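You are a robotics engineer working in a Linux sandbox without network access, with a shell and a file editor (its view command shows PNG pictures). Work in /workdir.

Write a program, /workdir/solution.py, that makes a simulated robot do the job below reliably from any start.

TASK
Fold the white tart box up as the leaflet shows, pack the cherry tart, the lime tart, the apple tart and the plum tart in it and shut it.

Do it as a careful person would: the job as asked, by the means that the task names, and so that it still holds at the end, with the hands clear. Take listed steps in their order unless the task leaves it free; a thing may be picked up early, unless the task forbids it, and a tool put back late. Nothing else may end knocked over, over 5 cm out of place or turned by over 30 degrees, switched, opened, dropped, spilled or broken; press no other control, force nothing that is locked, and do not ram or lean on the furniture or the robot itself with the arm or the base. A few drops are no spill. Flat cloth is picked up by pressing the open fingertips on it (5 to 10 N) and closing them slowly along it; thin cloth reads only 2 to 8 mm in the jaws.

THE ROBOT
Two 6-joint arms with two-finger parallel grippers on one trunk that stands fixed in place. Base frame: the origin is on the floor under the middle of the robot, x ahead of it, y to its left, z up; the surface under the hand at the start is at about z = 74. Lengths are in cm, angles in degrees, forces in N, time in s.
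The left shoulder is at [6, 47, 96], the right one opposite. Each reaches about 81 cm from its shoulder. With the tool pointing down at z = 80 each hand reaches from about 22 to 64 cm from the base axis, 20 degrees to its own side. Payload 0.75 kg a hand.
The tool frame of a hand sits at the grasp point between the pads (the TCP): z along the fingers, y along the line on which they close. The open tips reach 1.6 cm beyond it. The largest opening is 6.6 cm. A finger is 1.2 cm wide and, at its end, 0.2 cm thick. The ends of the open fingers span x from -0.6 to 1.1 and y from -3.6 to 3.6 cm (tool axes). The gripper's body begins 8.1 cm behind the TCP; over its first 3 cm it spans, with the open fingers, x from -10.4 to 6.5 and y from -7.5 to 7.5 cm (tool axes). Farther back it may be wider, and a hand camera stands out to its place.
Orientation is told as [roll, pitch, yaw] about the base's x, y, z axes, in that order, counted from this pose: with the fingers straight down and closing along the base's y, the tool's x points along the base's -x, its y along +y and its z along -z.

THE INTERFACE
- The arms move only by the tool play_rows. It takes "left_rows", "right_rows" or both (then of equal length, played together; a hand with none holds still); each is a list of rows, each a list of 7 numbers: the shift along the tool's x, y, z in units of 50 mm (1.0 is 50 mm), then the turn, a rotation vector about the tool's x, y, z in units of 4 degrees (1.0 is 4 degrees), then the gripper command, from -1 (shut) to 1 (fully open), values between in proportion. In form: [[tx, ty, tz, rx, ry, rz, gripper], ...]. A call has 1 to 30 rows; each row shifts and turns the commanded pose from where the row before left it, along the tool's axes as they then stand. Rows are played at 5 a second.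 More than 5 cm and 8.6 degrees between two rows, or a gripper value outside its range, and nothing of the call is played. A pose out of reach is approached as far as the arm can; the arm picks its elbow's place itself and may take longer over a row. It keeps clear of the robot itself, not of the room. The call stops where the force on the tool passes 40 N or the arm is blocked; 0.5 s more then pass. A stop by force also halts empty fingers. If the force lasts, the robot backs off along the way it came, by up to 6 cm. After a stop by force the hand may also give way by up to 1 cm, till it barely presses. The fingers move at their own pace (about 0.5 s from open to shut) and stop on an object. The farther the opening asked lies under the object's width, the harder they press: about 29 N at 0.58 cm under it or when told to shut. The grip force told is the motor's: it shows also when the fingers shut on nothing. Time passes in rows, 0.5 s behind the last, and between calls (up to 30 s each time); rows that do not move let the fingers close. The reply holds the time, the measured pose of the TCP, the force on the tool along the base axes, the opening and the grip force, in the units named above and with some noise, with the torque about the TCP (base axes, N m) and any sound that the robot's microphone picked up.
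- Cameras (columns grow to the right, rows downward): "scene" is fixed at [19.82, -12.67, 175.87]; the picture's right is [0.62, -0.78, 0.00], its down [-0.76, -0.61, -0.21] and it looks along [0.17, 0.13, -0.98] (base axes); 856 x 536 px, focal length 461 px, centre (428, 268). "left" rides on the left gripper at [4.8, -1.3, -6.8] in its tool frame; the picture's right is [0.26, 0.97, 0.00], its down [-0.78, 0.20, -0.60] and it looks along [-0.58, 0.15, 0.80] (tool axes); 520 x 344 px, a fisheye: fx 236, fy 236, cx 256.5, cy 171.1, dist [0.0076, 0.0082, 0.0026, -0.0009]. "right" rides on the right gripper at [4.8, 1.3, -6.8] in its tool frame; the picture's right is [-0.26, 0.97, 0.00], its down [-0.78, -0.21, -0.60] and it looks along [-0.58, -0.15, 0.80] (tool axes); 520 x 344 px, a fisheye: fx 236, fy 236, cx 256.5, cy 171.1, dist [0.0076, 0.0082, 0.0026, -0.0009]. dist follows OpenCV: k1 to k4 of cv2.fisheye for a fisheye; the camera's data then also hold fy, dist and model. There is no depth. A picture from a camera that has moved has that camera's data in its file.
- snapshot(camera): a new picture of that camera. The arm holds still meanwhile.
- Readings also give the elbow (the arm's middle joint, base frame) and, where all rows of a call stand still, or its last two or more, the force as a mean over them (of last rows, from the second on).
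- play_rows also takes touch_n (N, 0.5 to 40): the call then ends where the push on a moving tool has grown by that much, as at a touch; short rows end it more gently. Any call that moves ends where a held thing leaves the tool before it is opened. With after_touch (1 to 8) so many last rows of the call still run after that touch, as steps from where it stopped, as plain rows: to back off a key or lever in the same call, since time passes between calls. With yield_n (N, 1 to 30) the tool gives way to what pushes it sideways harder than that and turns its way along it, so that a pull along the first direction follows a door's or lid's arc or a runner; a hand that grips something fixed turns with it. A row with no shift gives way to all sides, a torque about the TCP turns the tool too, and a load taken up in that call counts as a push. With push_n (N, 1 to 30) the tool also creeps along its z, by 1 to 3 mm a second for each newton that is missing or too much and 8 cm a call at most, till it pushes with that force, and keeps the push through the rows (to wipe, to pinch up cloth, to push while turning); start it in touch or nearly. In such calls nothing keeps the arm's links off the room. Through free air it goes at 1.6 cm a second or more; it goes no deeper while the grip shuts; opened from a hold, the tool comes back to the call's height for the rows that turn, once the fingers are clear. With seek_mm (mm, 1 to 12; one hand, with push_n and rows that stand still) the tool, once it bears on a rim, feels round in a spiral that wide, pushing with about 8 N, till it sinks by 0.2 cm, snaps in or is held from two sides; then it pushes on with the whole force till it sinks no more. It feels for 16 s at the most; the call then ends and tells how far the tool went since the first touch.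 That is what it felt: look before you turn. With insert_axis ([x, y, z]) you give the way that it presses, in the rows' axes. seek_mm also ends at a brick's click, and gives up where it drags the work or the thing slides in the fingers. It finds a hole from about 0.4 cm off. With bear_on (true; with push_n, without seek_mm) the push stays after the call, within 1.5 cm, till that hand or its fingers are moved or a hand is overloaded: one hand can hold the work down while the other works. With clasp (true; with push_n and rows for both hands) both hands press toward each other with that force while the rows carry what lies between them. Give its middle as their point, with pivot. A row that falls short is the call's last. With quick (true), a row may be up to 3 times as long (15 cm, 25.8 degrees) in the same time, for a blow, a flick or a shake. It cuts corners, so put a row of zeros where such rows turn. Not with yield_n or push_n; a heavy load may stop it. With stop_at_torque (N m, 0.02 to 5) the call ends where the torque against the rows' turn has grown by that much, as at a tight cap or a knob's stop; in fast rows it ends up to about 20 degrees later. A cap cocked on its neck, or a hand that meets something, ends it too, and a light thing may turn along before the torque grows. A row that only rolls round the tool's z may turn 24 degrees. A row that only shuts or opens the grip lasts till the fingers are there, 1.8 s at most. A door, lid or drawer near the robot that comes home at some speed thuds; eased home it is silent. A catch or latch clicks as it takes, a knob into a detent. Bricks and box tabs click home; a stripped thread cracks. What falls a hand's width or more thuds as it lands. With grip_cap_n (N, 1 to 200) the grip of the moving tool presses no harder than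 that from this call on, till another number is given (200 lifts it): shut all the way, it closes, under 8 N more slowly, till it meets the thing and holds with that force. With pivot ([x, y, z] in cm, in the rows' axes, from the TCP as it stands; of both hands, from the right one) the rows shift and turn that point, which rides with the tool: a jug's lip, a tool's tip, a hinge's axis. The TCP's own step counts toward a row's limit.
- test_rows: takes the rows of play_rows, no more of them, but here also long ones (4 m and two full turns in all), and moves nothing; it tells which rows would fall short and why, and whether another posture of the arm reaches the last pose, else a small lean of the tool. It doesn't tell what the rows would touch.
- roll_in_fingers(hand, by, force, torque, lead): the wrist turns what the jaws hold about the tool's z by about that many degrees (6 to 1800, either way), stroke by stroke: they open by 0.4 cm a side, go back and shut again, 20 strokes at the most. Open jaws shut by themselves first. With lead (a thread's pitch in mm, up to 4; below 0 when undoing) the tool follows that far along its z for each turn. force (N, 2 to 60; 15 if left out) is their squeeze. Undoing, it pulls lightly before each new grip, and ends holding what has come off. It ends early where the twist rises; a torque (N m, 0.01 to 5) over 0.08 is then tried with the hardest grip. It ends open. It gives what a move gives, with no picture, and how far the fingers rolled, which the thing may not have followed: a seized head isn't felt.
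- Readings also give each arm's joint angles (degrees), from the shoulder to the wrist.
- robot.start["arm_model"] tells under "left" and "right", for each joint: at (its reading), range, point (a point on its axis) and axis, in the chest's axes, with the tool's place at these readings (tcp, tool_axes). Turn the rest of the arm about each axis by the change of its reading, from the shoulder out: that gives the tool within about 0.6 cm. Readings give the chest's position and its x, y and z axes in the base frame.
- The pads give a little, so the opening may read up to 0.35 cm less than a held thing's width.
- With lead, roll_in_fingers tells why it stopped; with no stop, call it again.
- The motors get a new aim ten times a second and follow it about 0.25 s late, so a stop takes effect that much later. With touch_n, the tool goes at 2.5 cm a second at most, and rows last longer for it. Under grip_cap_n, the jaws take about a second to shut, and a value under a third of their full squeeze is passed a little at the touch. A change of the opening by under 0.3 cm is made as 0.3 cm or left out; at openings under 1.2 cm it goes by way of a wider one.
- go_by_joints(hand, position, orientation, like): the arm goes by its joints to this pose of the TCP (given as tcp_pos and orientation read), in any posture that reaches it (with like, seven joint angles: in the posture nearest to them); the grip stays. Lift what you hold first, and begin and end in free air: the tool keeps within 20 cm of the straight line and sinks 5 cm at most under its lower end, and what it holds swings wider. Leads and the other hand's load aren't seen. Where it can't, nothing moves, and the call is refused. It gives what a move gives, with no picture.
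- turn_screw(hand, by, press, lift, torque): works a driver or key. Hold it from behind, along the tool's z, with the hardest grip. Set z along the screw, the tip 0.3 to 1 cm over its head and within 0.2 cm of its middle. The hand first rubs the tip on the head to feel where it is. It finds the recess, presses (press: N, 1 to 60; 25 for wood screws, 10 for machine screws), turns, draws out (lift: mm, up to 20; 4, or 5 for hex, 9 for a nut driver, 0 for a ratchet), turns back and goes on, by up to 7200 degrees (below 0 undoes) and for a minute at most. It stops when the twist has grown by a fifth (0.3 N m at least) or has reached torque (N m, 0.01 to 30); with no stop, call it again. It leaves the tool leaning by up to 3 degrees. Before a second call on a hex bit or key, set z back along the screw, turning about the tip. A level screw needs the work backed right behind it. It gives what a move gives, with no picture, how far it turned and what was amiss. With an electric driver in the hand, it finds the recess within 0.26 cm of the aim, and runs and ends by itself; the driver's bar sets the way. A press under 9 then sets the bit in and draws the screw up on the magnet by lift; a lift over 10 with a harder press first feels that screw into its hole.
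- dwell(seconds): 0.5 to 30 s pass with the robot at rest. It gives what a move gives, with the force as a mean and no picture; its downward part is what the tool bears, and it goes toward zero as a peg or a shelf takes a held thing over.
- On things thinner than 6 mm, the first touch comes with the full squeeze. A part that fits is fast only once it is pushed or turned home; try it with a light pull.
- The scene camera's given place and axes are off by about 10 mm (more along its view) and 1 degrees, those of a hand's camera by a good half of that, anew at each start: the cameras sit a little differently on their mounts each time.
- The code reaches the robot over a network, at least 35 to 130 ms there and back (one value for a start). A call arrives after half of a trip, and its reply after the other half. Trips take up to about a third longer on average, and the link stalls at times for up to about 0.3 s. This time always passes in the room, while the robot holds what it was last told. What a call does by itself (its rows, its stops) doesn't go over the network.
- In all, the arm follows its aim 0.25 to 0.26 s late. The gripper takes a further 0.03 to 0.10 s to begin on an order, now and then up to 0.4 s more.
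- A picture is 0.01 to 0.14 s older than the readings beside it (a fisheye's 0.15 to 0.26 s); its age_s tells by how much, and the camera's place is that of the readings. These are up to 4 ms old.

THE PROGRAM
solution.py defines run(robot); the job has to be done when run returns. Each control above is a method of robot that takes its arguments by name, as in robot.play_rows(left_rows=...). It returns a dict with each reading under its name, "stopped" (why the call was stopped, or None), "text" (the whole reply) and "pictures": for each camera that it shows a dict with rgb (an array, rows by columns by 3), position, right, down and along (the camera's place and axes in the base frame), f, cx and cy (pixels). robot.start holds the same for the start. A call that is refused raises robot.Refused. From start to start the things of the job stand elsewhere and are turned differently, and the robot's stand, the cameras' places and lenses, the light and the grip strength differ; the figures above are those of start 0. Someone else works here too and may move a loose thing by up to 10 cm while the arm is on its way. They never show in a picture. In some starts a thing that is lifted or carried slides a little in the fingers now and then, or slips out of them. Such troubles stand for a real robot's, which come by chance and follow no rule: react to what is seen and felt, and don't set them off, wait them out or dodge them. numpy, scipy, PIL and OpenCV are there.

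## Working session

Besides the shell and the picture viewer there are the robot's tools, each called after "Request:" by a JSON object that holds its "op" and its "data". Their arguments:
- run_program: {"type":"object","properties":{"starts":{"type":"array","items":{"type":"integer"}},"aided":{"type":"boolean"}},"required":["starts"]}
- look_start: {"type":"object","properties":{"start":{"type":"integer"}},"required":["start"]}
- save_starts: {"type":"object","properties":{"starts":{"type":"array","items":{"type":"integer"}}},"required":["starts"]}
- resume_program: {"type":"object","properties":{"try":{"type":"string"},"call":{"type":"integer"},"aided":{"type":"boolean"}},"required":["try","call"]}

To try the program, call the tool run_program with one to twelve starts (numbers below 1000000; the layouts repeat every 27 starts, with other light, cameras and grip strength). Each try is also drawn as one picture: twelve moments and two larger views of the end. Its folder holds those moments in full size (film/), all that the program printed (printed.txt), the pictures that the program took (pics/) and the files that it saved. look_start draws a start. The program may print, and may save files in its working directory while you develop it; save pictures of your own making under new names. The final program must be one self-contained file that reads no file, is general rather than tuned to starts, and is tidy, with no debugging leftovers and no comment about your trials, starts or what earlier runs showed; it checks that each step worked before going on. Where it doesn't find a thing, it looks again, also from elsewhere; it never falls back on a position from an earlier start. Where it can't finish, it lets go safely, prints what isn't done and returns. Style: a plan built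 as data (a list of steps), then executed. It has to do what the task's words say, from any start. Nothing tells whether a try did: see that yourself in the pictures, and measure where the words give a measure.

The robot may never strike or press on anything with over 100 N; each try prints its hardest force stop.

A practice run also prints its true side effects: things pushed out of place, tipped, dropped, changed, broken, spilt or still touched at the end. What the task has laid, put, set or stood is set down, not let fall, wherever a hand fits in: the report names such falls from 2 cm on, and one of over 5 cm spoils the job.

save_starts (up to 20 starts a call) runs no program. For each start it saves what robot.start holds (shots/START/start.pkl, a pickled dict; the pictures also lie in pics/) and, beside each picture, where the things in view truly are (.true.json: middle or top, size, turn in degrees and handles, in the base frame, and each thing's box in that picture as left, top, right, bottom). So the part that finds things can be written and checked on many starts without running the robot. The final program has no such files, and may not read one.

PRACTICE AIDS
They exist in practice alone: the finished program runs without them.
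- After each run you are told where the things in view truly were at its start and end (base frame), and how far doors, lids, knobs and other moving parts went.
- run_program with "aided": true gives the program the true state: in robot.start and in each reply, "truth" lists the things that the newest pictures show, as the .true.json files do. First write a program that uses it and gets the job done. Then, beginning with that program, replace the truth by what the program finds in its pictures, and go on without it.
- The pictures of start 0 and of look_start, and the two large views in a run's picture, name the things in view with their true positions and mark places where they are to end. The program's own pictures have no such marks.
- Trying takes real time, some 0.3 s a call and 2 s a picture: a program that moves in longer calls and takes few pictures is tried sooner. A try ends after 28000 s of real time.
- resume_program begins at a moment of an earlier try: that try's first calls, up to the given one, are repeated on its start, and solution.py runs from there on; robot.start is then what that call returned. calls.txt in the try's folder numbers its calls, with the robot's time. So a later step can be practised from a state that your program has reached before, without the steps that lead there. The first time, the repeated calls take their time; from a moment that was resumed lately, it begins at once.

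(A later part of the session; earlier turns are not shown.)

```bash
cd /workdir/src && ls -la && cat a_geo.py b_arm.py
```

```text
total 164
drwxr-xr-x 2 agent agent  4096 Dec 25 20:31 .
drwxr-xr-x 8 agent agent  4096 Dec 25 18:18 ..
-rw-r--r-- 1 agent agent  8267 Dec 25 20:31 a_geo.py
-rw-r--r-- 1 agent agent  9883 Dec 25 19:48 b_arm.py
-rw-r--r-- 1 agent agent 10575 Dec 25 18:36 c_see.py
-rw-r--r-- 1 agent agent  2545 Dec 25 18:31 cal.pkl
-rw-r--r-- 1 agent agent  7527 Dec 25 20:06 d_job.py
-rw-r--r-- 1 agent agent 11176 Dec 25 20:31 e_ops.py
-rw-r--r-- 1 agent agent  1781 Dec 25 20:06 fake.py
-rw-r--r-- 1 agent agent  1017 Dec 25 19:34 lg.py
-rwxr-xr-x 1 agent agent   239 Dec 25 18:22 mk.sh
-rw-r--r-- 1 agent agent   409 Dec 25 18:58 sn.py
-rw-r--r-- 1 agent agent   529 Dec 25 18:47 t10.py
-rw-r--r-- 1 agent agent   830 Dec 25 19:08 t11.py
-rw-r--r-- 1 agent agent  1593 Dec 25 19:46 t12.py
-rw-r--r-- 1 agent agent  1165 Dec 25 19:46 t13.py
-rw-r--r-- 1 agent agent  1322 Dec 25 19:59 t14.py
-rw-r--r-- 1 agent agent   747 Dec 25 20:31 t15.py
-rw-r--r-- 1 agent agent  1645 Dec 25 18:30 t5.py
-rw-r--r-- 1 agent agent  1151 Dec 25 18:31 t6.py
-rw-r--r-- 1 agent agent  1053 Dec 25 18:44 t7.py
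-rw-r--r-- 1 agent agent  1264 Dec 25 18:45 t8.py
-rw-r--r-- 1 agent agent  1100 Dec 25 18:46 t9.py
-rw-r--r-- 1 agent agent  3389 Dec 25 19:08 util.py
-rw-r--r-- 1 agent agent  1158 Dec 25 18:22 x1.py
-rw-r--r-- 1 agent agent   162 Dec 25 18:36 x2.py
-rw-r--r-- 1 agent agent   432 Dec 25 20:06 x3.py
-rw-r--r-- 1 agent agent  1341 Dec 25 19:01 x4.py
-rw-r--r-- 1 agent agent  1863 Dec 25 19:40 x5.py
-rw-r--r-- 1 agent agent   435 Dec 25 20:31 x6.py
-rw-r--r-- 1 agent agent  5022 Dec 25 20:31 z_dev.py
import cv2
import numpy as np
from scipy.linalg import block_diag
from scipy.spatial.transform import Rotation

TABLE = 74.0
CARD = 0.3
X, Y, Z = np.eye(3)
TOOL_DOWN = np.diag([-1.0, 1.0, -1.0])


# ---------------------------------------------------------------- geometry

def unit(v):
    return np.asarray(v, float) / np.linalg.norm(v)


def sin(deg):
    return np.sin(np.radians(deg))


def cos(deg):
    return np.cos(np.radians(deg))


def expm(v):
    return Rotation.from_rotvec(v).as_matrix()


def logm(R):
    return Rotation.from_matrix(R).as_rotvec()


def rot(axis, deg):
    x, y, z = unit(axis)
    K = np.array([[0, -z, y], [z, 0, -x], [-y, x, 0]])
    return np.eye(3) + sin(deg) * K + (1 - cos(deg)) * K @ K


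def heading(deg):
    return np.array([cos(deg), sin(deg), 0.0])


def tool(along, closing):
    """Axes of a tool whose fingers point `along` and close as nearly as can be along `closing`."""
    z = unit(along)
    y = unit(closing - z * np.dot(closing, z))
    return np.c_[np.cross(y, z), y, z]


class Camera:
    """A picture with the place and the lens it was taken with."""

    def __init__(self, picture):
        self.rgb = picture['rgb']
        self.at = np.array(picture['position'], float)
        axes = np.c_[picture['right'], picture['down'], picture['along']]
        self.R = Rotation.from_matrix(axes).as_matrix()
        self.f = np.array([picture['f'], picture.get('fy') or picture['f']], float)
        self.centre = np.array([picture['cx'], picture['cy']], float)
        self.fisheye = picture.get('model') == 'fisheye'
        self.dist = picture.get('dist')

    def stretch(self, angle):
        return 1 + sum(k * angle ** (2 * i + 2) for i, k in enumerate(self.dist))

    def project(self, points):
        q = (np.asarray(points, float) - self.at) @ self.R
        if not self.fisheye:
            return self.centre + self.f * q[..., :2] / np.maximum(q[..., 2:], 1e-3)
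        r = np.linalg.norm(q[..., :2], axis=-1, keepdims=True) + 1e-9
        angle = np.arctan2(r, q[..., 2:])
        return self.centre + self.f * q[..., :2] / r * angle * self.stretch(angle)

    def rays(self, pixels):
        q = (np.asarray(pixels, float) - self.centre) / self.f
        r = np.linalg.norm(q, axis=-1, keepdims=True) + 1e-9
        angle = r if self.fisheye else np.arctan(r)
        for _ in range(4 if self.fisheye else 0):
            angle = r / self.stretch(angle)
        return np.concatenate([q / r * np.sin(angle), np.cos(angle)], -1) @ self.R.T

    def on_level(self, pixels, z):
        d = self.rays(pixels)
        return self.at + d * (z - self.at[2]) / np.minimum(d[..., 2:], -1e-3)


def sample(image, pixels):
    """The image at these (rows, columns, 2) pixel places; zero outside it."""
    pixels = np.asarray(pixels, np.float32)
    return cv2.remap(image, pixels[..., 0], pixels[..., 1], cv2.INTER_LINEAR)


# ---------------------------------------------------------------- the box

def both_sides(half):
    return half + [(-u, v) for u, v in half[::-1]]


def blank_panels():
    """name: (parent, point on the crease, way from the crease to the free edge, convex outline).

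    Places are (u, v) on the flat blank, from the middle of the floor; v runs toward the front wall.
    """
    panels = {
        'floor': (None, None, None, both_sides([(8.15, -8.15), (8.15, 8.15)])),
        'front': ('floor', (0, 8.15), (0, 1), both_sides([(8.15, 8.15), (8.15, 13.3)])),
        'rim': ('front', (0, 13.3), (0, 1), both_sides([(7.9, 13.3), (7.9, 13.9)])),
        'inner': ('rim', (0, 13.9), (0, 1), both_sides([(7.9, 13.9), (7.6, 18.88)])),
        'back': ('floor', (0, -8.15), (0, -1), both_sides([(8.15, -13.25), (8.15, -8.15)])),
        'lid': ('back', (0, -13.25), (0, -1), both_sides([(7.65, -28.5), (7.65, -13.25)])),
        'flap': ('lid', (0, -28.5), (0, -1), both_sides([(6.05, -32.7), (7.3, -28.5)])),
    }
    side = [(8.15, -7.8), (13.3, -7.8), (13.3, 7.8), (8.15, 7.8)]
    ear = [(8.45, 7.8), (13.13, 7.8), (13.13, 11.7), (12.15, 13.72), (8.45, 13.72)]
    wing = [(7.65, -13.6), (9.3, -14.6), (10.75, -16.2), (12.08, -18.7), (12.08, -26.1), (7.65, -27.9)]
    tab = [(2.86, 18.8), (6.1, 18.8), (6.1, 19.2), (2.86, 19.2)]
    for s, sign in (('+', 1), ('-', -1)):
        panels['side' + s] = ('floor', (8.15 * sign, 0), (sign, 0), [(u * sign, v) for u, v in side])
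        panels['wing' + s] = ('lid', (7.65 * sign, -21), (sign, 0), [(u * sign, v) for u, v in wing])
        panels['tab' + s] = ('inner', (4.5 * sign, 18.8), (0, 1), [(u * sign, v) for u, v in tab])
        for end, way in (('front', 1), ('back', -1)):
            outline = [(u * sign, v * way) for u, v in ear]
            panels[f'{end} ear{s}'] = ('side' + s, (10.8 * sign, 7.8 * way), (0, way), outline)
    return panels


PANELS = blank_panels()
CREASES = list(PANELS)[1:]


def carried_by(name):
    """The creases between the floor and this panel."""
    return [] if name == 'floor' else carried_by(PANELS[name][0]) + [name]


class Slab:
    """A panel of the flat blank: the planes that bound it, and points round its outline."""

    def __init__(self, name):
        outline = np.c_[PANELS[name][3], np.zeros(len(PANELS[name][3]))]
        creases = [PANELS[other][1:3] for other in CREASES if name in (other, PANELS[other][0])]
        normals, limits, white, points, outward = [Z, -Z], [CARD, 0.0], [True, True], [], []
        for a, b in zip(outline, np.roll(outline, -1, axis=0)):
            normal = unit(np.cross(b - a, Z))
            normal *= np.sign(normal @ (a - outline.mean(axis=0)))
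            normals.append(normal)
            limits.append(normal @ a)
            white.append(any(abs(((a + b)[:2] / 2 - at) @ way) < 0.01 for at, way in creases))
            count = max(int(np.linalg.norm(b - a) / 0.5), 1)
            points += [a + (b - a) * (i + 0.5) / count for i in range(count)]
            outward += [normal] * count
        self.normals, self.limits, self.white = np.array(normals), np.array(limits), np.array(white)
        self.points, self.outward = np.array(points), np.array(outward)


SLABS = {name: Slab(name) for name in PANELS}


class Box:
    """Where the box lies, and how far each crease is folded (degrees)."""

    def __init__(self, x, y, yaw, fold=None):
        self.x, self.y, self.yaw = x, y, yaw
        self.fold = {name: 0.0 for name in CREASES} | (fold or {})

    def but(self, fold):
        return Box(self.x, self.y, self.yaw, self.fold | fold)

    @property
    def R(self):
        return rot(Z, self.yaw)

    def point(self, u, v, z=0.0):
        return np.array([self.x, self.y, TABLE]) + self.R @ [u, v, z]

    def frames(self):
        """For each panel, the turn and the shift that take it from the flat blank into the room."""
        frames = {'floor': (self.R, self.point(0, 0))}
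        for name in CREASES:
            parent, crease, way, _ = PANELS[name]
            R, t = frames[parent]
            pivot = np.array([*crease, CARD / 2])
            turn = rot(np.cross([*way, 0], Z), self.fold[name])
            frames[name] = (R @ turn, t + R @ (pivot - turn @ pivot))
        return frames

    def trace(self, origin, rays, names=PANELS):
        """How far each ray runs before it meets a panel, and whether it meets white there or a cut edge."""
        frames = self.frames()
        depth, white = np.full(len(rays), np.inf), np.zeros(len(rays), bool)
        for name in names:
            (R, t), slab = frames[name], SLABS[name]
            closing = (slab.normals @ R.T) @ rays.T + 1e-12
            reach = (slab.limits - slab.normals @ R.T @ (origin - t))[:, None] / closing
            entries = np.where(closing < 0, reach, 0)
            enter = entries.max(axis=0)
            hit = (enter < np.where(closing > 0, reach, np.inf).min(axis=0)) & (enter < depth)
            depth[hit], white[hit] = enter[hit], slab.white[entries[:, hit].argmax(axis=0)]
        return depth, white

    def distance(self, points, names=PANELS):
        """How far each point is from these panels, or a little less."""
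        return np.min([((points - t) @ R @ SLABS[name].normals.T - SLABS[name].limits).max(axis=1)
                       for name, (R, t) in self.frames().items() if name in names], axis=0)
from a_geo import *  # dev


# ---------------------------------------------------------------- the arms

UPPER_ARM, FOREARM, HAND, CRANK = 30.59, 30.0, 19.97, 11.3
WIDE = 6.6
GIVE = 0.01 / np.array([1.2, 4.3, 3.2, 0.45, 1.2, 0.3])    # degrees per N cm
STICTION = np.array([0.22, 0.58, 0.46, 0.11, 0.1, 0.32])    # degrees
SAG = np.array([0, 0.0233, 0.022, 0.16, 0.13, 0])    # degrees per cm that the hand's weight hangs out
SHOULDER = {'left': np.array([6.0, 47.0, 96.0]), 'right': np.array([6.0, -47.0, 96.0])}
OTHER = {'left': 'right', 'right': 'left'}


def joints_for(side, p, R):
    """Waist, upper arm and forearm (both from upright), forearm roll, wrist pitch and wrist roll, in degrees."""
    wrist = p - HAND * R[:, 2] - SHOULDER[side]
    d = min(np.linalg.norm(wrist), UPPER_ARM + FOREARM - 0.01)
    waist = np.degrees(np.arctan2(wrist[1], wrist[0]))
    upper = np.degrees(np.arctan2(np.hypot(*wrist[:2]), wrist[2])
                       - np.arccos((UPPER_ARM ** 2 + d * d - FOREARM ** 2) / (2 * UPPER_ARM * d)))
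    elbow = 180 - np.degrees(np.arccos((UPPER_ARM ** 2 + FOREARM ** 2 - d * d) / (2 * UPPER_ARM * FOREARM)))
    M = (rot(Z, waist) @ rot(Y, upper + elbow)).T @ R
    hand = np.degrees([np.arctan2(M[1, 2], M[0, 2]), np.arccos(np.clip(M[2, 2], -1, 1)), np.arctan2(M[2, 1], -M[2, 0])])
    return np.r_[waist, upper, elbow, hand]


def chain(side, q):
    """The tool's place and axes at these joint angles, and how it moves with each joint (cm, radians)."""
    p, R, axes = SHOULDER[side], np.eye(3), []
    for angle, axis, length in zip(q, (Z, Y, Y, Z, Y, Z), (0, UPPER_ARM, FOREARM, 0, 0, HAND)):
        axes.append((R @ axis, p))
        R = R @ rot(axis, angle)
        p = p + length * R[:, 2]
    return p, R, np.array([np.r_[np.cross(axis, p - at), axis] for axis, at in axes]).T


def hand_spheres(p, R, width):
    """Balls that hold the hand: middles and radii. The first six are the ends of the fingers."""
    finger = ((1.2, 0.2, 0.5), (0, 0.4, 0.7), (-1.5, 0.7, 0.9), (-3, 1.0, 1.2), (-5, 1.4, 1.6), (-7, 1.7, 1.9))
    balls = [[0.35, s * (width / 2 + out), z, r] for z, out, r in finger for s in (-1, 1)]
    balls += [[0, y, -9.5, 1.9] for y in range(-6, 7, 2)]
    balls += [[0, 0, z, 3.6] for z in (-12, -15, -18, -21)]
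    balls += [[-8, 0, -9.8, 2.8], [-5, 0, -11.5, 2.0], [4.8, 0, -8, 2.2], [4.5, 0, -10, 2.2]]
    balls = np.array(balls)
    return p + balls[:, :3] @ R.T, balls[:, 3]


def hand_gap(one, two):
    (P, r), (Q, s) = hand_spheres(*one), hand_spheres(*two)
    return (np.linalg.norm(P[:, None] - Q, axis=2) - r[:, None] - s).min()


def ease(side, p, R):
    """How far this pose lies inside the arm's limits, in about centimetres; below zero it is not to be used."""
    q = joints_for(side, p, R)
    reach = np.linalg.norm(p - HAND * R[:, 2] - SHOULDER[side])
    middles, radii = hand_spheres(p, R, WIDE)
    off_body = (np.maximum(middles[:, 0] - 17.5, middles[:, 2] - 84) - radii).min()
    return min(59.6 - reach, (80 - q[1]) / 3, (123 - q[4]) / 3, (q[4] - 12) / 3, (170 - abs(q[5])) / 3,
               (168 - abs(q[3])) / 3, off_body)


class Failed(Exception):
    """A step did not do what it should."""


class Stopped(Failed):
    """A move was stopped before its end."""


class Pose:
    """A point `tip` of the tool (tool axes) is to be at `point`, pushing on the room with `push` (N)."""

    def __init__(self, point, R, tip=(0, 0, 1.6), width=None, push=(0, 0, 0), rows=1, swing=False):
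        self.R, self.tip, self.push = R, np.array(tip, float), np.array(push, float)
        self.p = np.array(point, float) - R @ self.tip
        self.width, self.rows, self.swing = width, rows, swing


class Arm:
    """One arm: turns poses in the room into rows, allowing for its soft joints and for what its readings miss."""

    def __init__(self, side, reply):
        self.side = side
        self.width = WIDE
        self.slack = np.zeros(6)
        self.errors = np.zeros(15)    # joint zeros, shoulder's shift, camera's shift and turn on its mount
        self.spread = np.diag(np.r_[1.0, 0.6, 0.6, 3.5, 1.5, 0.6, [0.45] * 3, [0.6] * 3, [0.6] * 3] ** 2)
        self.read(reply)
        self.restart()

    def read(self, reply):
        self.p = np.array(reply[self.side + '_tcp_pos'], float)
        self.R = Rotation.from_euler('xyz', reply[self.side + '_orientation'], degrees=True).as_matrix() @ TOOL_DOWN
        self.opening = reply[self.side + '_width']
        self.force = np.array(reply[self.side + '_wrist_force'], float)
        self.torque = np.array(reply[self.side + '_torque'], float)
        self.joints = reply[self.side + '_joint angles']

    def true_pose(self, p=None, R=None, errors=None):
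        """Where the tool really is when it is read to be at this pose (the present one if none is given)."""
        errors = self.errors if errors is None else errors
        q = joints_for(self.side, *((self.p, self.R) if p is None else (p, R)))
        p, R, _ = chain(self.side, q + errors[:6])
        return p + errors[6:9], R

    def camera_pose(self, camera, p, R, errors):
        """Where a camera that was read at `camera`, with the tool at (p, R), really was."""
        at, axes = self.true_pose(p, R, errors)
        return (at + axes @ (R.T @ (camera[0] - p) + errors[9:12]),
                axes @ expm(np.radians(errors[12:])) @ R.T @ camera[1])

    def restart(self):
        """Go on from where the arm is read to be."""
        self.aim = self.p, self.R
        self.want = self.true_pose()
        self.push = np.zeros(3)

    def route(self, poses, step, turn):
        """One (place, axes, opening, tip, push) for each row on the way through these poses."""
        (p0, R0), push0, width, way = self.want, self.push, self.width, []
        for pose in poses:
            width = width if pose.width is None else pose.width
            a, b = p0 + R0 @ pose.tip, pose.p + pose.R @ pose.tip
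            if pose.swing:
                q0, q1 = joints_for(self.side, p0, R0), joints_for(self.side, pose.p, pose.R)
                marks = [chain(self.side, q0 + (q1 - q0) * t)[:2] for t in np.linspace(0, 1, 7)]
                marks = [(p + R @ pose.tip, R) for p, R in marks]
                for (point, _), z in zip(marks, np.linspace(a[2], b[2], 7)):
                    point[2] = max(point[2], z)
                marks[0], marks[-1] = (a, R0), (b, pose.R)
            else:
                marks = [(a, R0), (b, pose.R)]
            legs = [(a, b - a, Ra, logm(Ra.T @ Rb)) for (a, Ra), (b, Rb) in zip(marks, marks[1:])]
            needs = np.cumsum([0] + [max(np.linalg.norm(d) / step, np.degrees(np.linalg.norm(r)) / turn, 1e-6)
                                     for _, d, _, r in legs])
            count = max(pose.rows, int(np.ceil(needs[-1])))
            for share in np.arange(1, count + 1) / count:
                at = np.interp(share * needs[-1], needs, np.arange(len(needs)))
                k = min(int(at), len(legs) - 1)
                start, shift, R, turned = legs[k]
                R = R @ expm(turned * (at - k))
                way.append((start + shift * (at - k) - R @ pose.tip, R, width, pose.tip,
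                            push0 + (pose.push - push0) * share))
            p0, R0, push0 = pose.p, pose.R, pose.push
        return way

    def row(self, p, R, width, tip, push):
        """The row that takes the tool to this pose."""
        q, before = (joints_for(self.side, at - self.errors[6:9], axes) for at, axes in ((p, R), self.want))
        self.slack = np.clip(self.slack + (q - before) / 0.12, -1, 1)
        self.want, self.push, self.width = (p, R), push, width
        levers = chain(self.side, q)[2].T
        give = GIVE * (levers @ np.r_[push, np.cross(R @ tip, push)])
        sag = SAG * (levers @ np.r_[-Z, np.cross(17 * R[:, 2], Z)])
        p, R, _ = chain(self.side, q - self.errors[:6] + give - sag + STICTION * self.slack)
        at, axes = self.aim
        shift, turn = axes.T @ (p - at), np.degrees(logm(axes.T @ R))
        over = max(1, np.linalg.norm(shift) / 4.95, np.linalg.norm(turn) / 8.5)
        shift, turn = shift / over, turn / over
        self.aim = at + axes @ shift, axes @ expm(np.radians(turn))
        return [float(v) for v in (*shift / 5, *turn / 4, np.clip(2 * width / WIDE - 1, -1, 1))]


class Arms:
    """Both arms of the robot."""

    def __init__(self, robot):
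        self.robot = robot
        self.arm = {side: Arm(side, robot.start) for side in SHOULDER}

    def __getitem__(self, side):
        return self.arm[side]

    def go(self, poses, step=3.5, turn=7.0, rest=0, **options):
        """Move the hands named in `poses` through their poses together."""
        ways = {side: self[side].route(way, step, turn) for side, way in poses.items()}
        count = max(len(way) for way in ways.values()) + rest
        for first in range(0, count, 30):
            span = range(first, min(first + 30, count))
            rows = {side + '_rows': [self[side].row(*way[min(i, len(way) - 1)]) for i in span]
                    for side, way in ways.items()}
            reply = self.robot.play_rows(**rows, **options)
            for arm in self.arm.values():
                arm.read(reply)
            if reply['stopped'] or 'out of reach' in reply['text']:
                for arm in self.arm.values():
                    arm.restart()
                raise Stopped(reply['stopped'] or 'a pose is out of reach')

    def anchor(self, side):
        """Tell an arm in free air its pose outright, so that the rows after it start from a known command."""
        arm = self[side]
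        p, R = arm.aim
        orientation = Rotation.from_matrix(R @ TOOL_DOWN).as_euler('xyz', degrees=True)
        arm.read(self.robot.go_by_joints(hand=side, position=p.tolist(), orientation=orientation.tolist(),
                                         like=arm.joints))
```

```bash
cd /workdir/src && cat c_see.py d_job.py
```

```text
from b_arm import *  # dev


# ---------------------------------------------------------------- seeing the box

class Stand:
    """The stand of the scene camera, which sits a little off its given place."""

    def __init__(self):
        self.errors = np.zeros(6)
        self.spread = np.diag(np.r_[[1.3] * 3, [1.2] * 3] ** 2)

    @staticmethod
    def camera_pose(camera, p, R, errors):
        return camera[0] + errors[:3], expm(np.radians(errors[3:])) @ camera[1]


class View(Camera):
    """A picture sorted into white card and brown wood, seen from where its carrier really holds the camera.

    `own` is what is left for this picture alone: a shift, a turn and the pixels by which white spills over.
    """

    OWN_DOUBT = np.r_[[0.06] * 3, [0.002] * 3, 0.5]

    def __init__(self, picture, carrier):
        super().__init__(picture)
        rgb = cv2.GaussianBlur(self.rgb.astype(np.float32), (0, 0), 0.7)
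        red, self.blue = rgb[..., 0], np.ascontiguousarray(rgb[..., 2])
        ratio = (self.blue + 2) / (red + 2)
        plain = np.abs(rgb[..., 1] - (red + self.blue) / 2) < 0.12 * red + 6
        self.card = np.clip((ratio - 0.55) / 0.15, 0, 1) * np.clip((self.blue - 45) / 25, 0, 1) * plain
        self.wood = np.clip((0.6 - ratio) / 0.12, 0, 1) * np.clip((red - 35) / 25, 0, 1)
        self.carrier = carrier
        self.read = (self.at, self.R), getattr(carrier, 'p', None), getattr(carrier, 'R', None)
        self.place(carrier.errors, np.zeros(7))
        nudged = [carrier.camera_pose(*self.read, carrier.errors + 0.01 * e) for e in np.eye(len(carrier.errors))]
        self.by_errors = np.array([np.r_[at - self.at, logm(R @ self.R.T)] for at, R in nudged]).T / 0.01

    def place(self, errors, own):
        at, R = self.carrier.camera_pose(*self.read, errors)
        self.own, self.at, self.R = own, at + own[:3], expm(own[3:6]) @ R

    def outline(self, box):
        """Points of the box at which white should end in this picture, their pixels, normals and panels."""
        frames = box.frames()
        points, outward, owner = [], [], []
        for index, (name, slab) in enumerate(SLABS.items()):
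            R, t = frames[name]
            face = CARD if (self.at - t) @ R[:, 2] > CARD / 2 else 0.0
            points.append((slab.points + face * Z) @ R.T + t)
            outward.append(np.c_[slab.outward @ R.T, np.cross(slab.outward, Z) @ R.T])
            owner += [index] * len(slab.points)
        points, outward, owner = np.vstack(points), np.vstack(outward), np.array(owner)
        pixels = self.project(points)
        tangent = self.project(points + 0.05 * outward[:, 3:]) - pixels
        normals = tangent[:, ::-1] * [1, -1] / (np.linalg.norm(tangent, axis=1, keepdims=True) + 1e-9)
        away = self.project(points + 0.05 * outward[:, :3]) - pixels
        normals *= np.sign((normals * away).sum(axis=1, keepdims=True))
        keep = ((pixels > 4) & (pixels < np.array(self.blue.shape[::-1]) - 5)).all(axis=1)
        points, pixels, normals, owner = points[keep], pixels[keep], normals[keep], owner[keep]
        probes = self.rays(np.vstack([pixels + k * normals for k in (-0.05, -2, 0.5, 2)]))
        depth, white = (a.reshape(4, -1) for a in box.trace(self.at, probes))
        seen = np.abs(depth[0] - np.linalg.norm(points - self.at, axis=1)) < 0.5
        keep = seen & white[1] & ~white[2] & ~white[3]
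        return points[keep], pixels[keep], normals[keep], owner[keep]

    def find_edges(self, pixels, normals, reach):
        """How many pixels out along each normal white gives way to brown, and how clearly."""
        steps = np.arange(-reach - 3, reach + 8)
        lines = pixels[:, None] + steps[:, None] * normals[:, None]
        blue, card, wood = (sample(image, lines) for image in (self.blue, self.card, self.wood))
        n = 2 * reach + 1
        drop = blue[:, :-2] - blue[:, 2:]
        brown = np.max([wood[:, k:k + n] for k in range(4, 10)], axis=0)
        clear = np.clip(drop[:, 2:2 + n] / (blue[:, 1:1 + n] + 20), 0, 1) * card[:, 1:1 + n] * brown
        peak = (drop[:, 2:2 + n] >= drop[:, 1:1 + n]) & (drop[:, 2:2 + n] >= drop[:, 3:3 + n])
        best = (clear * peak * np.exp(-(steps[3:3 + n] / reach) ** 2)).argmax(axis=1)
        rows = np.arange(len(best))
        a, b, c = (drop[rows, best + k] for k in (1, 2, 3))
        offset = best - reach + np.clip((a - c) / (2 * (a - 2 * b + c) - 1e-6), -0.5, 0.5)
        return offset, (clear * peak)[rows, best] > 0.15


def fit(box, views, doubt, reaches=(30, 20, 14, 9, 6, 4, 3, 3), learn=False):
    """The box that lays its outline best on the pictures, and the share of that outline that was found.

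    doubt: how far 'place' (cm), 'yaw' and each named crease (degrees) may be from what `box` says.
    With learn, a good fit also teaches the arms and the stand their errors.
    """
    names = [name for name in CREASES if doubt.get(name)]
    moved = np.array([[name in carried_by(panel) for name in names] for panel in PANELS], float)
    carriers = list(dict.fromkeys(view.carrier for view in views))
    means = ([np.r_[box.x, box.y, box.yaw, [box.fold[name] for name in names]]]
             + [carrier.errors for carrier in carriers] + [np.zeros(7) for _ in views])
    spreads = ([np.diag(np.r_[doubt['place'], doubt['place'], doubt['yaw'], [doubt[name] for name in names]] ** 2.0)]
               + [carrier.spread for carrier in carriers] + [np.diag(View.OWN_DOUBT ** 2) for _ in views])
    ends = np.cumsum([len(mean) for mean in means])
    part = {key: slice(end - len(mean), end) for key, mean, end in zip(['box'] + carriers + views, means, ends)}
    start, firmness = np.concatenate(means), np.linalg.inv(block_diag(*spreads))
    state = start
    for reach in reaches:
        H, g = firmness.copy(), firmness @ (start - state)
        frames, found, expected = box.frames(), 0, 0
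        for view in views:
            view.place(state[part[view.carrier]], state[part[view]])
            points, pixels, normals, owner = view.outline(box)
            if len(points) < 5:
                continue
            offset, clear = view.find_edges(pixels, normals, reach if view.fisheye else max(reach // 2, 3))
            offset -= view.own[6]
            slope = np.stack([((view.project(points + 0.01 * e) - pixels) * normals).sum(axis=1) / 0.01
                              for e in (X, Y, Z)], axis=1)
            J = np.zeros((len(points), len(state)))
            J[:, :2] = slope[:, :2]
            J[:, 2] = np.radians(np.cross(points - box.point(0, 0), slope)[:, 2])
            for j, name in enumerate(names):
                (R, t), (_, crease, way, _) = frames[name], PANELS[name]
                lever = points - (R @ [*crease, CARD / 2] + t)
                J[:, 3 + j] = np.radians(np.cross(lever, slope) @ R @ np.cross([*way, 0], Z)) * moved[owner, j]
            by_camera = np.c_[-slope, -np.cross(points - view.at, slope)]
            J[:, part[view]] = np.c_[by_camera, np.ones(len(points))]
            J[:, part[view.carrier]] = by_camera @ view.by_errors
            scale = reach / 4 if view.fisheye else max(reach / 8, 0.6)
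            weight = clear / (1 + (offset / scale) ** 2) / (2 * scale) ** 2
            H += J.T @ (J * weight[:, None])
            g += J.T @ (offset * weight)
            bare = (sample(view.card + view.wood, [pixels - 3 * normals, pixels + 3 * normals]) > 0.5).all(axis=0)
            found += (bare & clear & (np.abs(offset) < 2)).sum()
            expected += bare.sum()
        state = state + np.linalg.solve(H, g)
        box = Box(*state[:3], box.fold | dict(zip(names, state[3:])))
    share, spread = found / max(expected, 40), np.linalg.inv(H)
    for view in views:
        view.place(state[part[view.carrier]], state[part[view]])
    if learn and share > 0.6:
        for carrier in carriers:
            carrier.errors, carrier.spread = state[part[carrier]], spread[part[carrier], part[carrier]]
    return box, share


def search(box, view, turns, within):
    """The place on the table, and the one of these yaws, at which the box's shape matches the picture best."""
    cell, half = 0.5, 36
    ticks = np.arange(-half, half + cell, cell)
    wide = np.arange(-half - within, half + within + cell, cell)

    def ground(steps):
        x, y = np.meshgrid(box.x + steps, box.y + steps, indexing='ij')
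        return np.stack([x, y, np.full_like(x, TABLE)], axis=-1)

    seen = sample(view.card - view.wood, view.project(ground(wide)))
    rays = (ground(ticks) - view.at).reshape(-1, 3)
    best = (-np.inf, box)
    for yaw in turns:
        turned = Box(box.x, box.y, yaw, box.fold)
        shape = turned.trace(view.at, rays)[1].reshape(len(ticks), -1).astype(np.float32)
        ring = cv2.dilate(shape, np.ones((9, 9))) - shape
        score = cv2.matchTemplate(seen, shape - ring, cv2.TM_CCORR)
        i, j = np.unravel_index(score.argmax(), score.shape)
        if score[i, j] > best[0]:
            best = score[i, j], Box(box.x - within + i * cell, box.y - within + j * cell, yaw, box.fold)
    return best[1]


def scan(box, views, names, angles):
    """The box with these creases all at the one of these angles that matches the pictures best."""
    moving = [panel for panel in PANELS if set(names) & set(carried_by(panel))]
    trials = [box.but(dict.fromkeys(names, angle)) for angle in angles]
    scores = np.zeros(len(trials))
    corners = np.vstack([SLABS[panel].points[::4] @ R.T + t for trial in trials[::3] + trials[-1:]
                         for panel, (R, t) in trial.frames().items() if panel in moving])
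    for view in views:
        pixels = view.project(corners)
        low = np.maximum(pixels.min(axis=0) - 6, 0)
        high = np.minimum(pixels.max(axis=0) + 6, np.array(view.blue.shape[::-1]) - 1)
        if (high - low).min() < 4:
            continue
        pitch = max(np.sqrt(np.prod(high - low) / 5000), 1)
        pixels = np.stack(np.meshgrid(*(np.arange(a, b, pitch) for a, b in zip(low, high))), axis=-1)
        ahead = view.on_level(pixels, TABLE)[..., 0]
        evidence = (sample(view.card, pixels) * ((ahead > 27) & (ahead < 62)) - sample(view.wood, pixels)).ravel()
        rays = view.rays(pixels).reshape(-1, 3)
        rest_depth, rest_white = box.trace(view.at, rays, [panel for panel in PANELS if panel not in moving])
        for k, trial in enumerate(trials):
            depth, white = trial.trace(view.at, rays, moving)
            scores[k] += evidence[np.where(depth < rest_depth, white, rest_white)].sum() * pitch ** 2
    return trials[scores.argmax()]
from c_see import *  # dev
log = print  # dev


# ---------------------------------------------------------------- looking and getting about

TIP_X, TIP_HALF, TIP_Z = 0.45, 0.5, 1.6
SIGN = {'left': 1, 'right': -1}


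def facing(camera_heading, lean_heading=0.0, lean=0.0):
    """Tool axes with the hand's camera tipped toward one heading and the fingers leaning toward another."""
    return rot(heading(lean_heading - 90), lean) @ rot(Z, camera_heading) @ TOOL_DOWN


def fingertip(R, finger=0, width=0.0):
    """The lowest place of a finger's end (finger: +1 or -1 along the tool's y, 0 for between them)."""
    return np.array([TIP_X - TIP_HALF * np.clip(R[2, 0] / 0.05, -1, 1), finger * width / 2, TIP_Z])


def raised(pose, z):
    """The same pose with the TCP no lower than z."""
    return Pose(np.r_[pose.p[:2], max(pose.p[2], z)], pose.R, (0, 0, 0), pose.width)


class Stance:
    """A way to hold the hand, in the box's axes: where its camera looks, and where and how far its fingers lean."""

    def __init__(self, box, look, toward=0.0, lean=0.0):
        self.box, self.R = box, facing(box.yaw + look, box.yaw + toward, lean)

    def at(self, u, v, z, width, finger=(0, 0, 0), push=(0, 0, 0), command=None, rows=1):
        """The end of the finger on the side `finger` (or the place between the two) is at (u, v, z)."""
        which = np.sign(np.round(self.R[:, 1] @ self.box.R @ finger, 3))
        return Pose(self.box.point(u, v, z), self.R, fingertip(self.R, which, width),
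                    width if command is None else command, self.box.R @ push, rows)


class Job:
    """The robot, and what it knows of the box."""

    def __init__(self, robot):
        self.robot = robot
        self.arms = Arms(robot)
        self.stand = Stand()
        self.box = None

    def hand(self, end):
        """The hand that is nearer to the box's front (end = 1) or to its lid (end = -1)."""
        return 'left' if end * cos(self.box.yaw) > 0 else 'right'

    @property
    def near(self):
        """The sign of u on the robot's side of the box."""
        return -np.sign(cos(self.box.yaw))

    def view(self, camera):
        picture = self.robot.snapshot(camera=camera)['pictures'][camera]
        return View(picture, self.stand if camera == 'scene' else self.arms[camera])

    def look(self, cameras, scans=()):
        """Bring the box up to date from new pictures. scans: (creases, angles to try) for what may have moved far."""
        views = [self.view(camera) for camera in cameras]
        doubt = {name: 1.5 for name, angle in self.box.fold.items() if abs(angle) > 2} | {'place': 1.5, 'yaw': 3}
        doubt |= {name: 6 for names, _ in scans for name in names}
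        box = self.box
        for reaches in ((24, 16, 10, 6), (10, 6, 4, 3, 3)):
            for names, angles in scans:
                box = scan(box, views, names, angles)
            box, share = fit(box, views, doubt, reaches)
        log('   SEE', np.array([box.x, box.y, box.yaw]), {k: round(float(v), 1) for k, v in box.fold.items() if abs(v) > .9}, round(share, 2))  # log
        self.box = box
        return share

    def room(self, side, way):
        """The least room that a hand has on its way, from the box and from the other hand."""
        other = self.arms[OTHER[side]]
        least = np.inf
        for p, R, width, *_ in way:
            middles, radii = hand_spheres(p, R, width)
            least = min(least, (self.box.distance(middles) - radii).min(),
                        hand_gap((p, R, width), (*other.want, other.width)) - 1, ease(side, p, R) + 2)
        return least

    def way_to(self, side, pose):
        """Poses that take a hand to `pose` over whatever is in between."""
        arm = self.arms[side]
        here = Pose(*arm.want, (0, 0, 0))
        best = (-np.inf, None)
        for z in TABLE + np.array([8, 11, 14, 18, 22, 27]):
            up, over = raised(here, z), raised(pose, z)
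            over.swing = True
            way = ([up] if here.p[2] < z - 0.5 else []) + [over]
            room = self.room(side, arm.route(way, 3, 10)[int(max(z - here.p[2], 0) / 3):])
            way += [pose] if pose.p[2] < z else []
            if room > best[0] + 0.3:
                best = room, way
            if room > 1.5:
                break
        return best[1]

    def travel(self, **poses):
        self.arms.go({side: self.way_to(side, pose) for side, pose in poses.items()}, step=4.5, turn=8, rest=2)

    def let_go(self):
        """Open both hands, lift them from wherever they are, and take up their commands anew."""
        for side, arm in self.arms.arm.items():
            for _ in range(3):
                here = Pose(*arm.want, (0, 0, 0), min(arm.opening + 1.2, WIDE), rows=2)
                back = Pose(here.p, here.R, (0, 0, 4), here.width)
                try:
                    self.arms.go({side: [here, back, raised(back, TABLE + 13)]}, step=1, rest=2)
                    self.arms.anchor(side)
                    break
                except (Stopped, self.robot.Refused):
                    arm.restart()

    def parked(self, side):
        """Out of the other hand's way, with the box in view."""
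        point = np.array([27, 31 * SIGN[side], TABLE + 20])
        toward = self.box.point(0, 0) - point
        return Pose(point, facing(np.degrees(np.arctan2(toward[1], toward[0]))), width=WIDE)

    def park(self, *sides):
        poses = {side: self.parked(side) for side in sides}
        poses = {side: pose for side, pose in poses.items() if np.linalg.norm(pose.p - self.arms[side].want[0]) > 2}
        if poses:
            self.travel(**poses)

    def survey(self, scans=()):
        """Look at the box from above both of its ends."""
        self.travel(**{self.hand(end): Stance(self.box, -90 * end, -90 * end, 10).at(2 * self.near, 11 * end, 13, WIDE)
                       for end in (1, -1)})
        return self.look(SIGN, scans)


def attempt(job, step, *arguments):
    """Carry out a step; where it is stopped or fails, let go and take it up again from what is then seen."""
    for tries_left in (3, 2, 1, 0):
        try:
            return step(job, *arguments)
        except Failed as trouble:
            log('   RETRY', trouble)  # log
            job.let_go()
            if not tries_left or not isinstance(trouble, Stopped):
                raise


def find_box(job):
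    """Find the flat blank, and learn from it where the hands and the cameras really are."""
    pictures = job.robot.start['pictures']
    views = [View(pictures['scene'], job.stand)] + [View(pictures[side], job.arms[side]) for side in SIGN]
    doubt = {'place': 3, 'yaw': 6}
    job.box, _ = fit(search(Box(45, 2, 0), views[0], range(-90, 270, 6), 16), views[:1], doubt)
    middle = np.clip(job.box.point(0, -6)[1], -6, 6)
    for side in SIGN:
        job.arms.anchor(side)
    for x, y, z, camera, lean_heading, lean in ((33, 15, 11, -15, 0, 0), (44, 13, 9, -80, 0, 30),
                                                (37, 14, 9, -100, 180, 25), (48, 15, 11, -165, -45, 15)):
        job.travel(**{side: Pose([x, middle + y * sign, TABLE + z], facing(camera * sign, lean_heading * sign, lean))
                      for side, sign in SIGN.items()})
        views += [job.view(side) for side in SIGN]
    job.box, share = fit(job.box, views, doubt, (40, 30, 30, 20, 20, 14, 9, 6, 4, 3, 3), learn=True)
    log('   CAL', np.array([job.box.x, job.box.y, job.box.yaw]), round(share, 2), *(job.arms[h].errors.round(1) for h in SIGN))  # log
```

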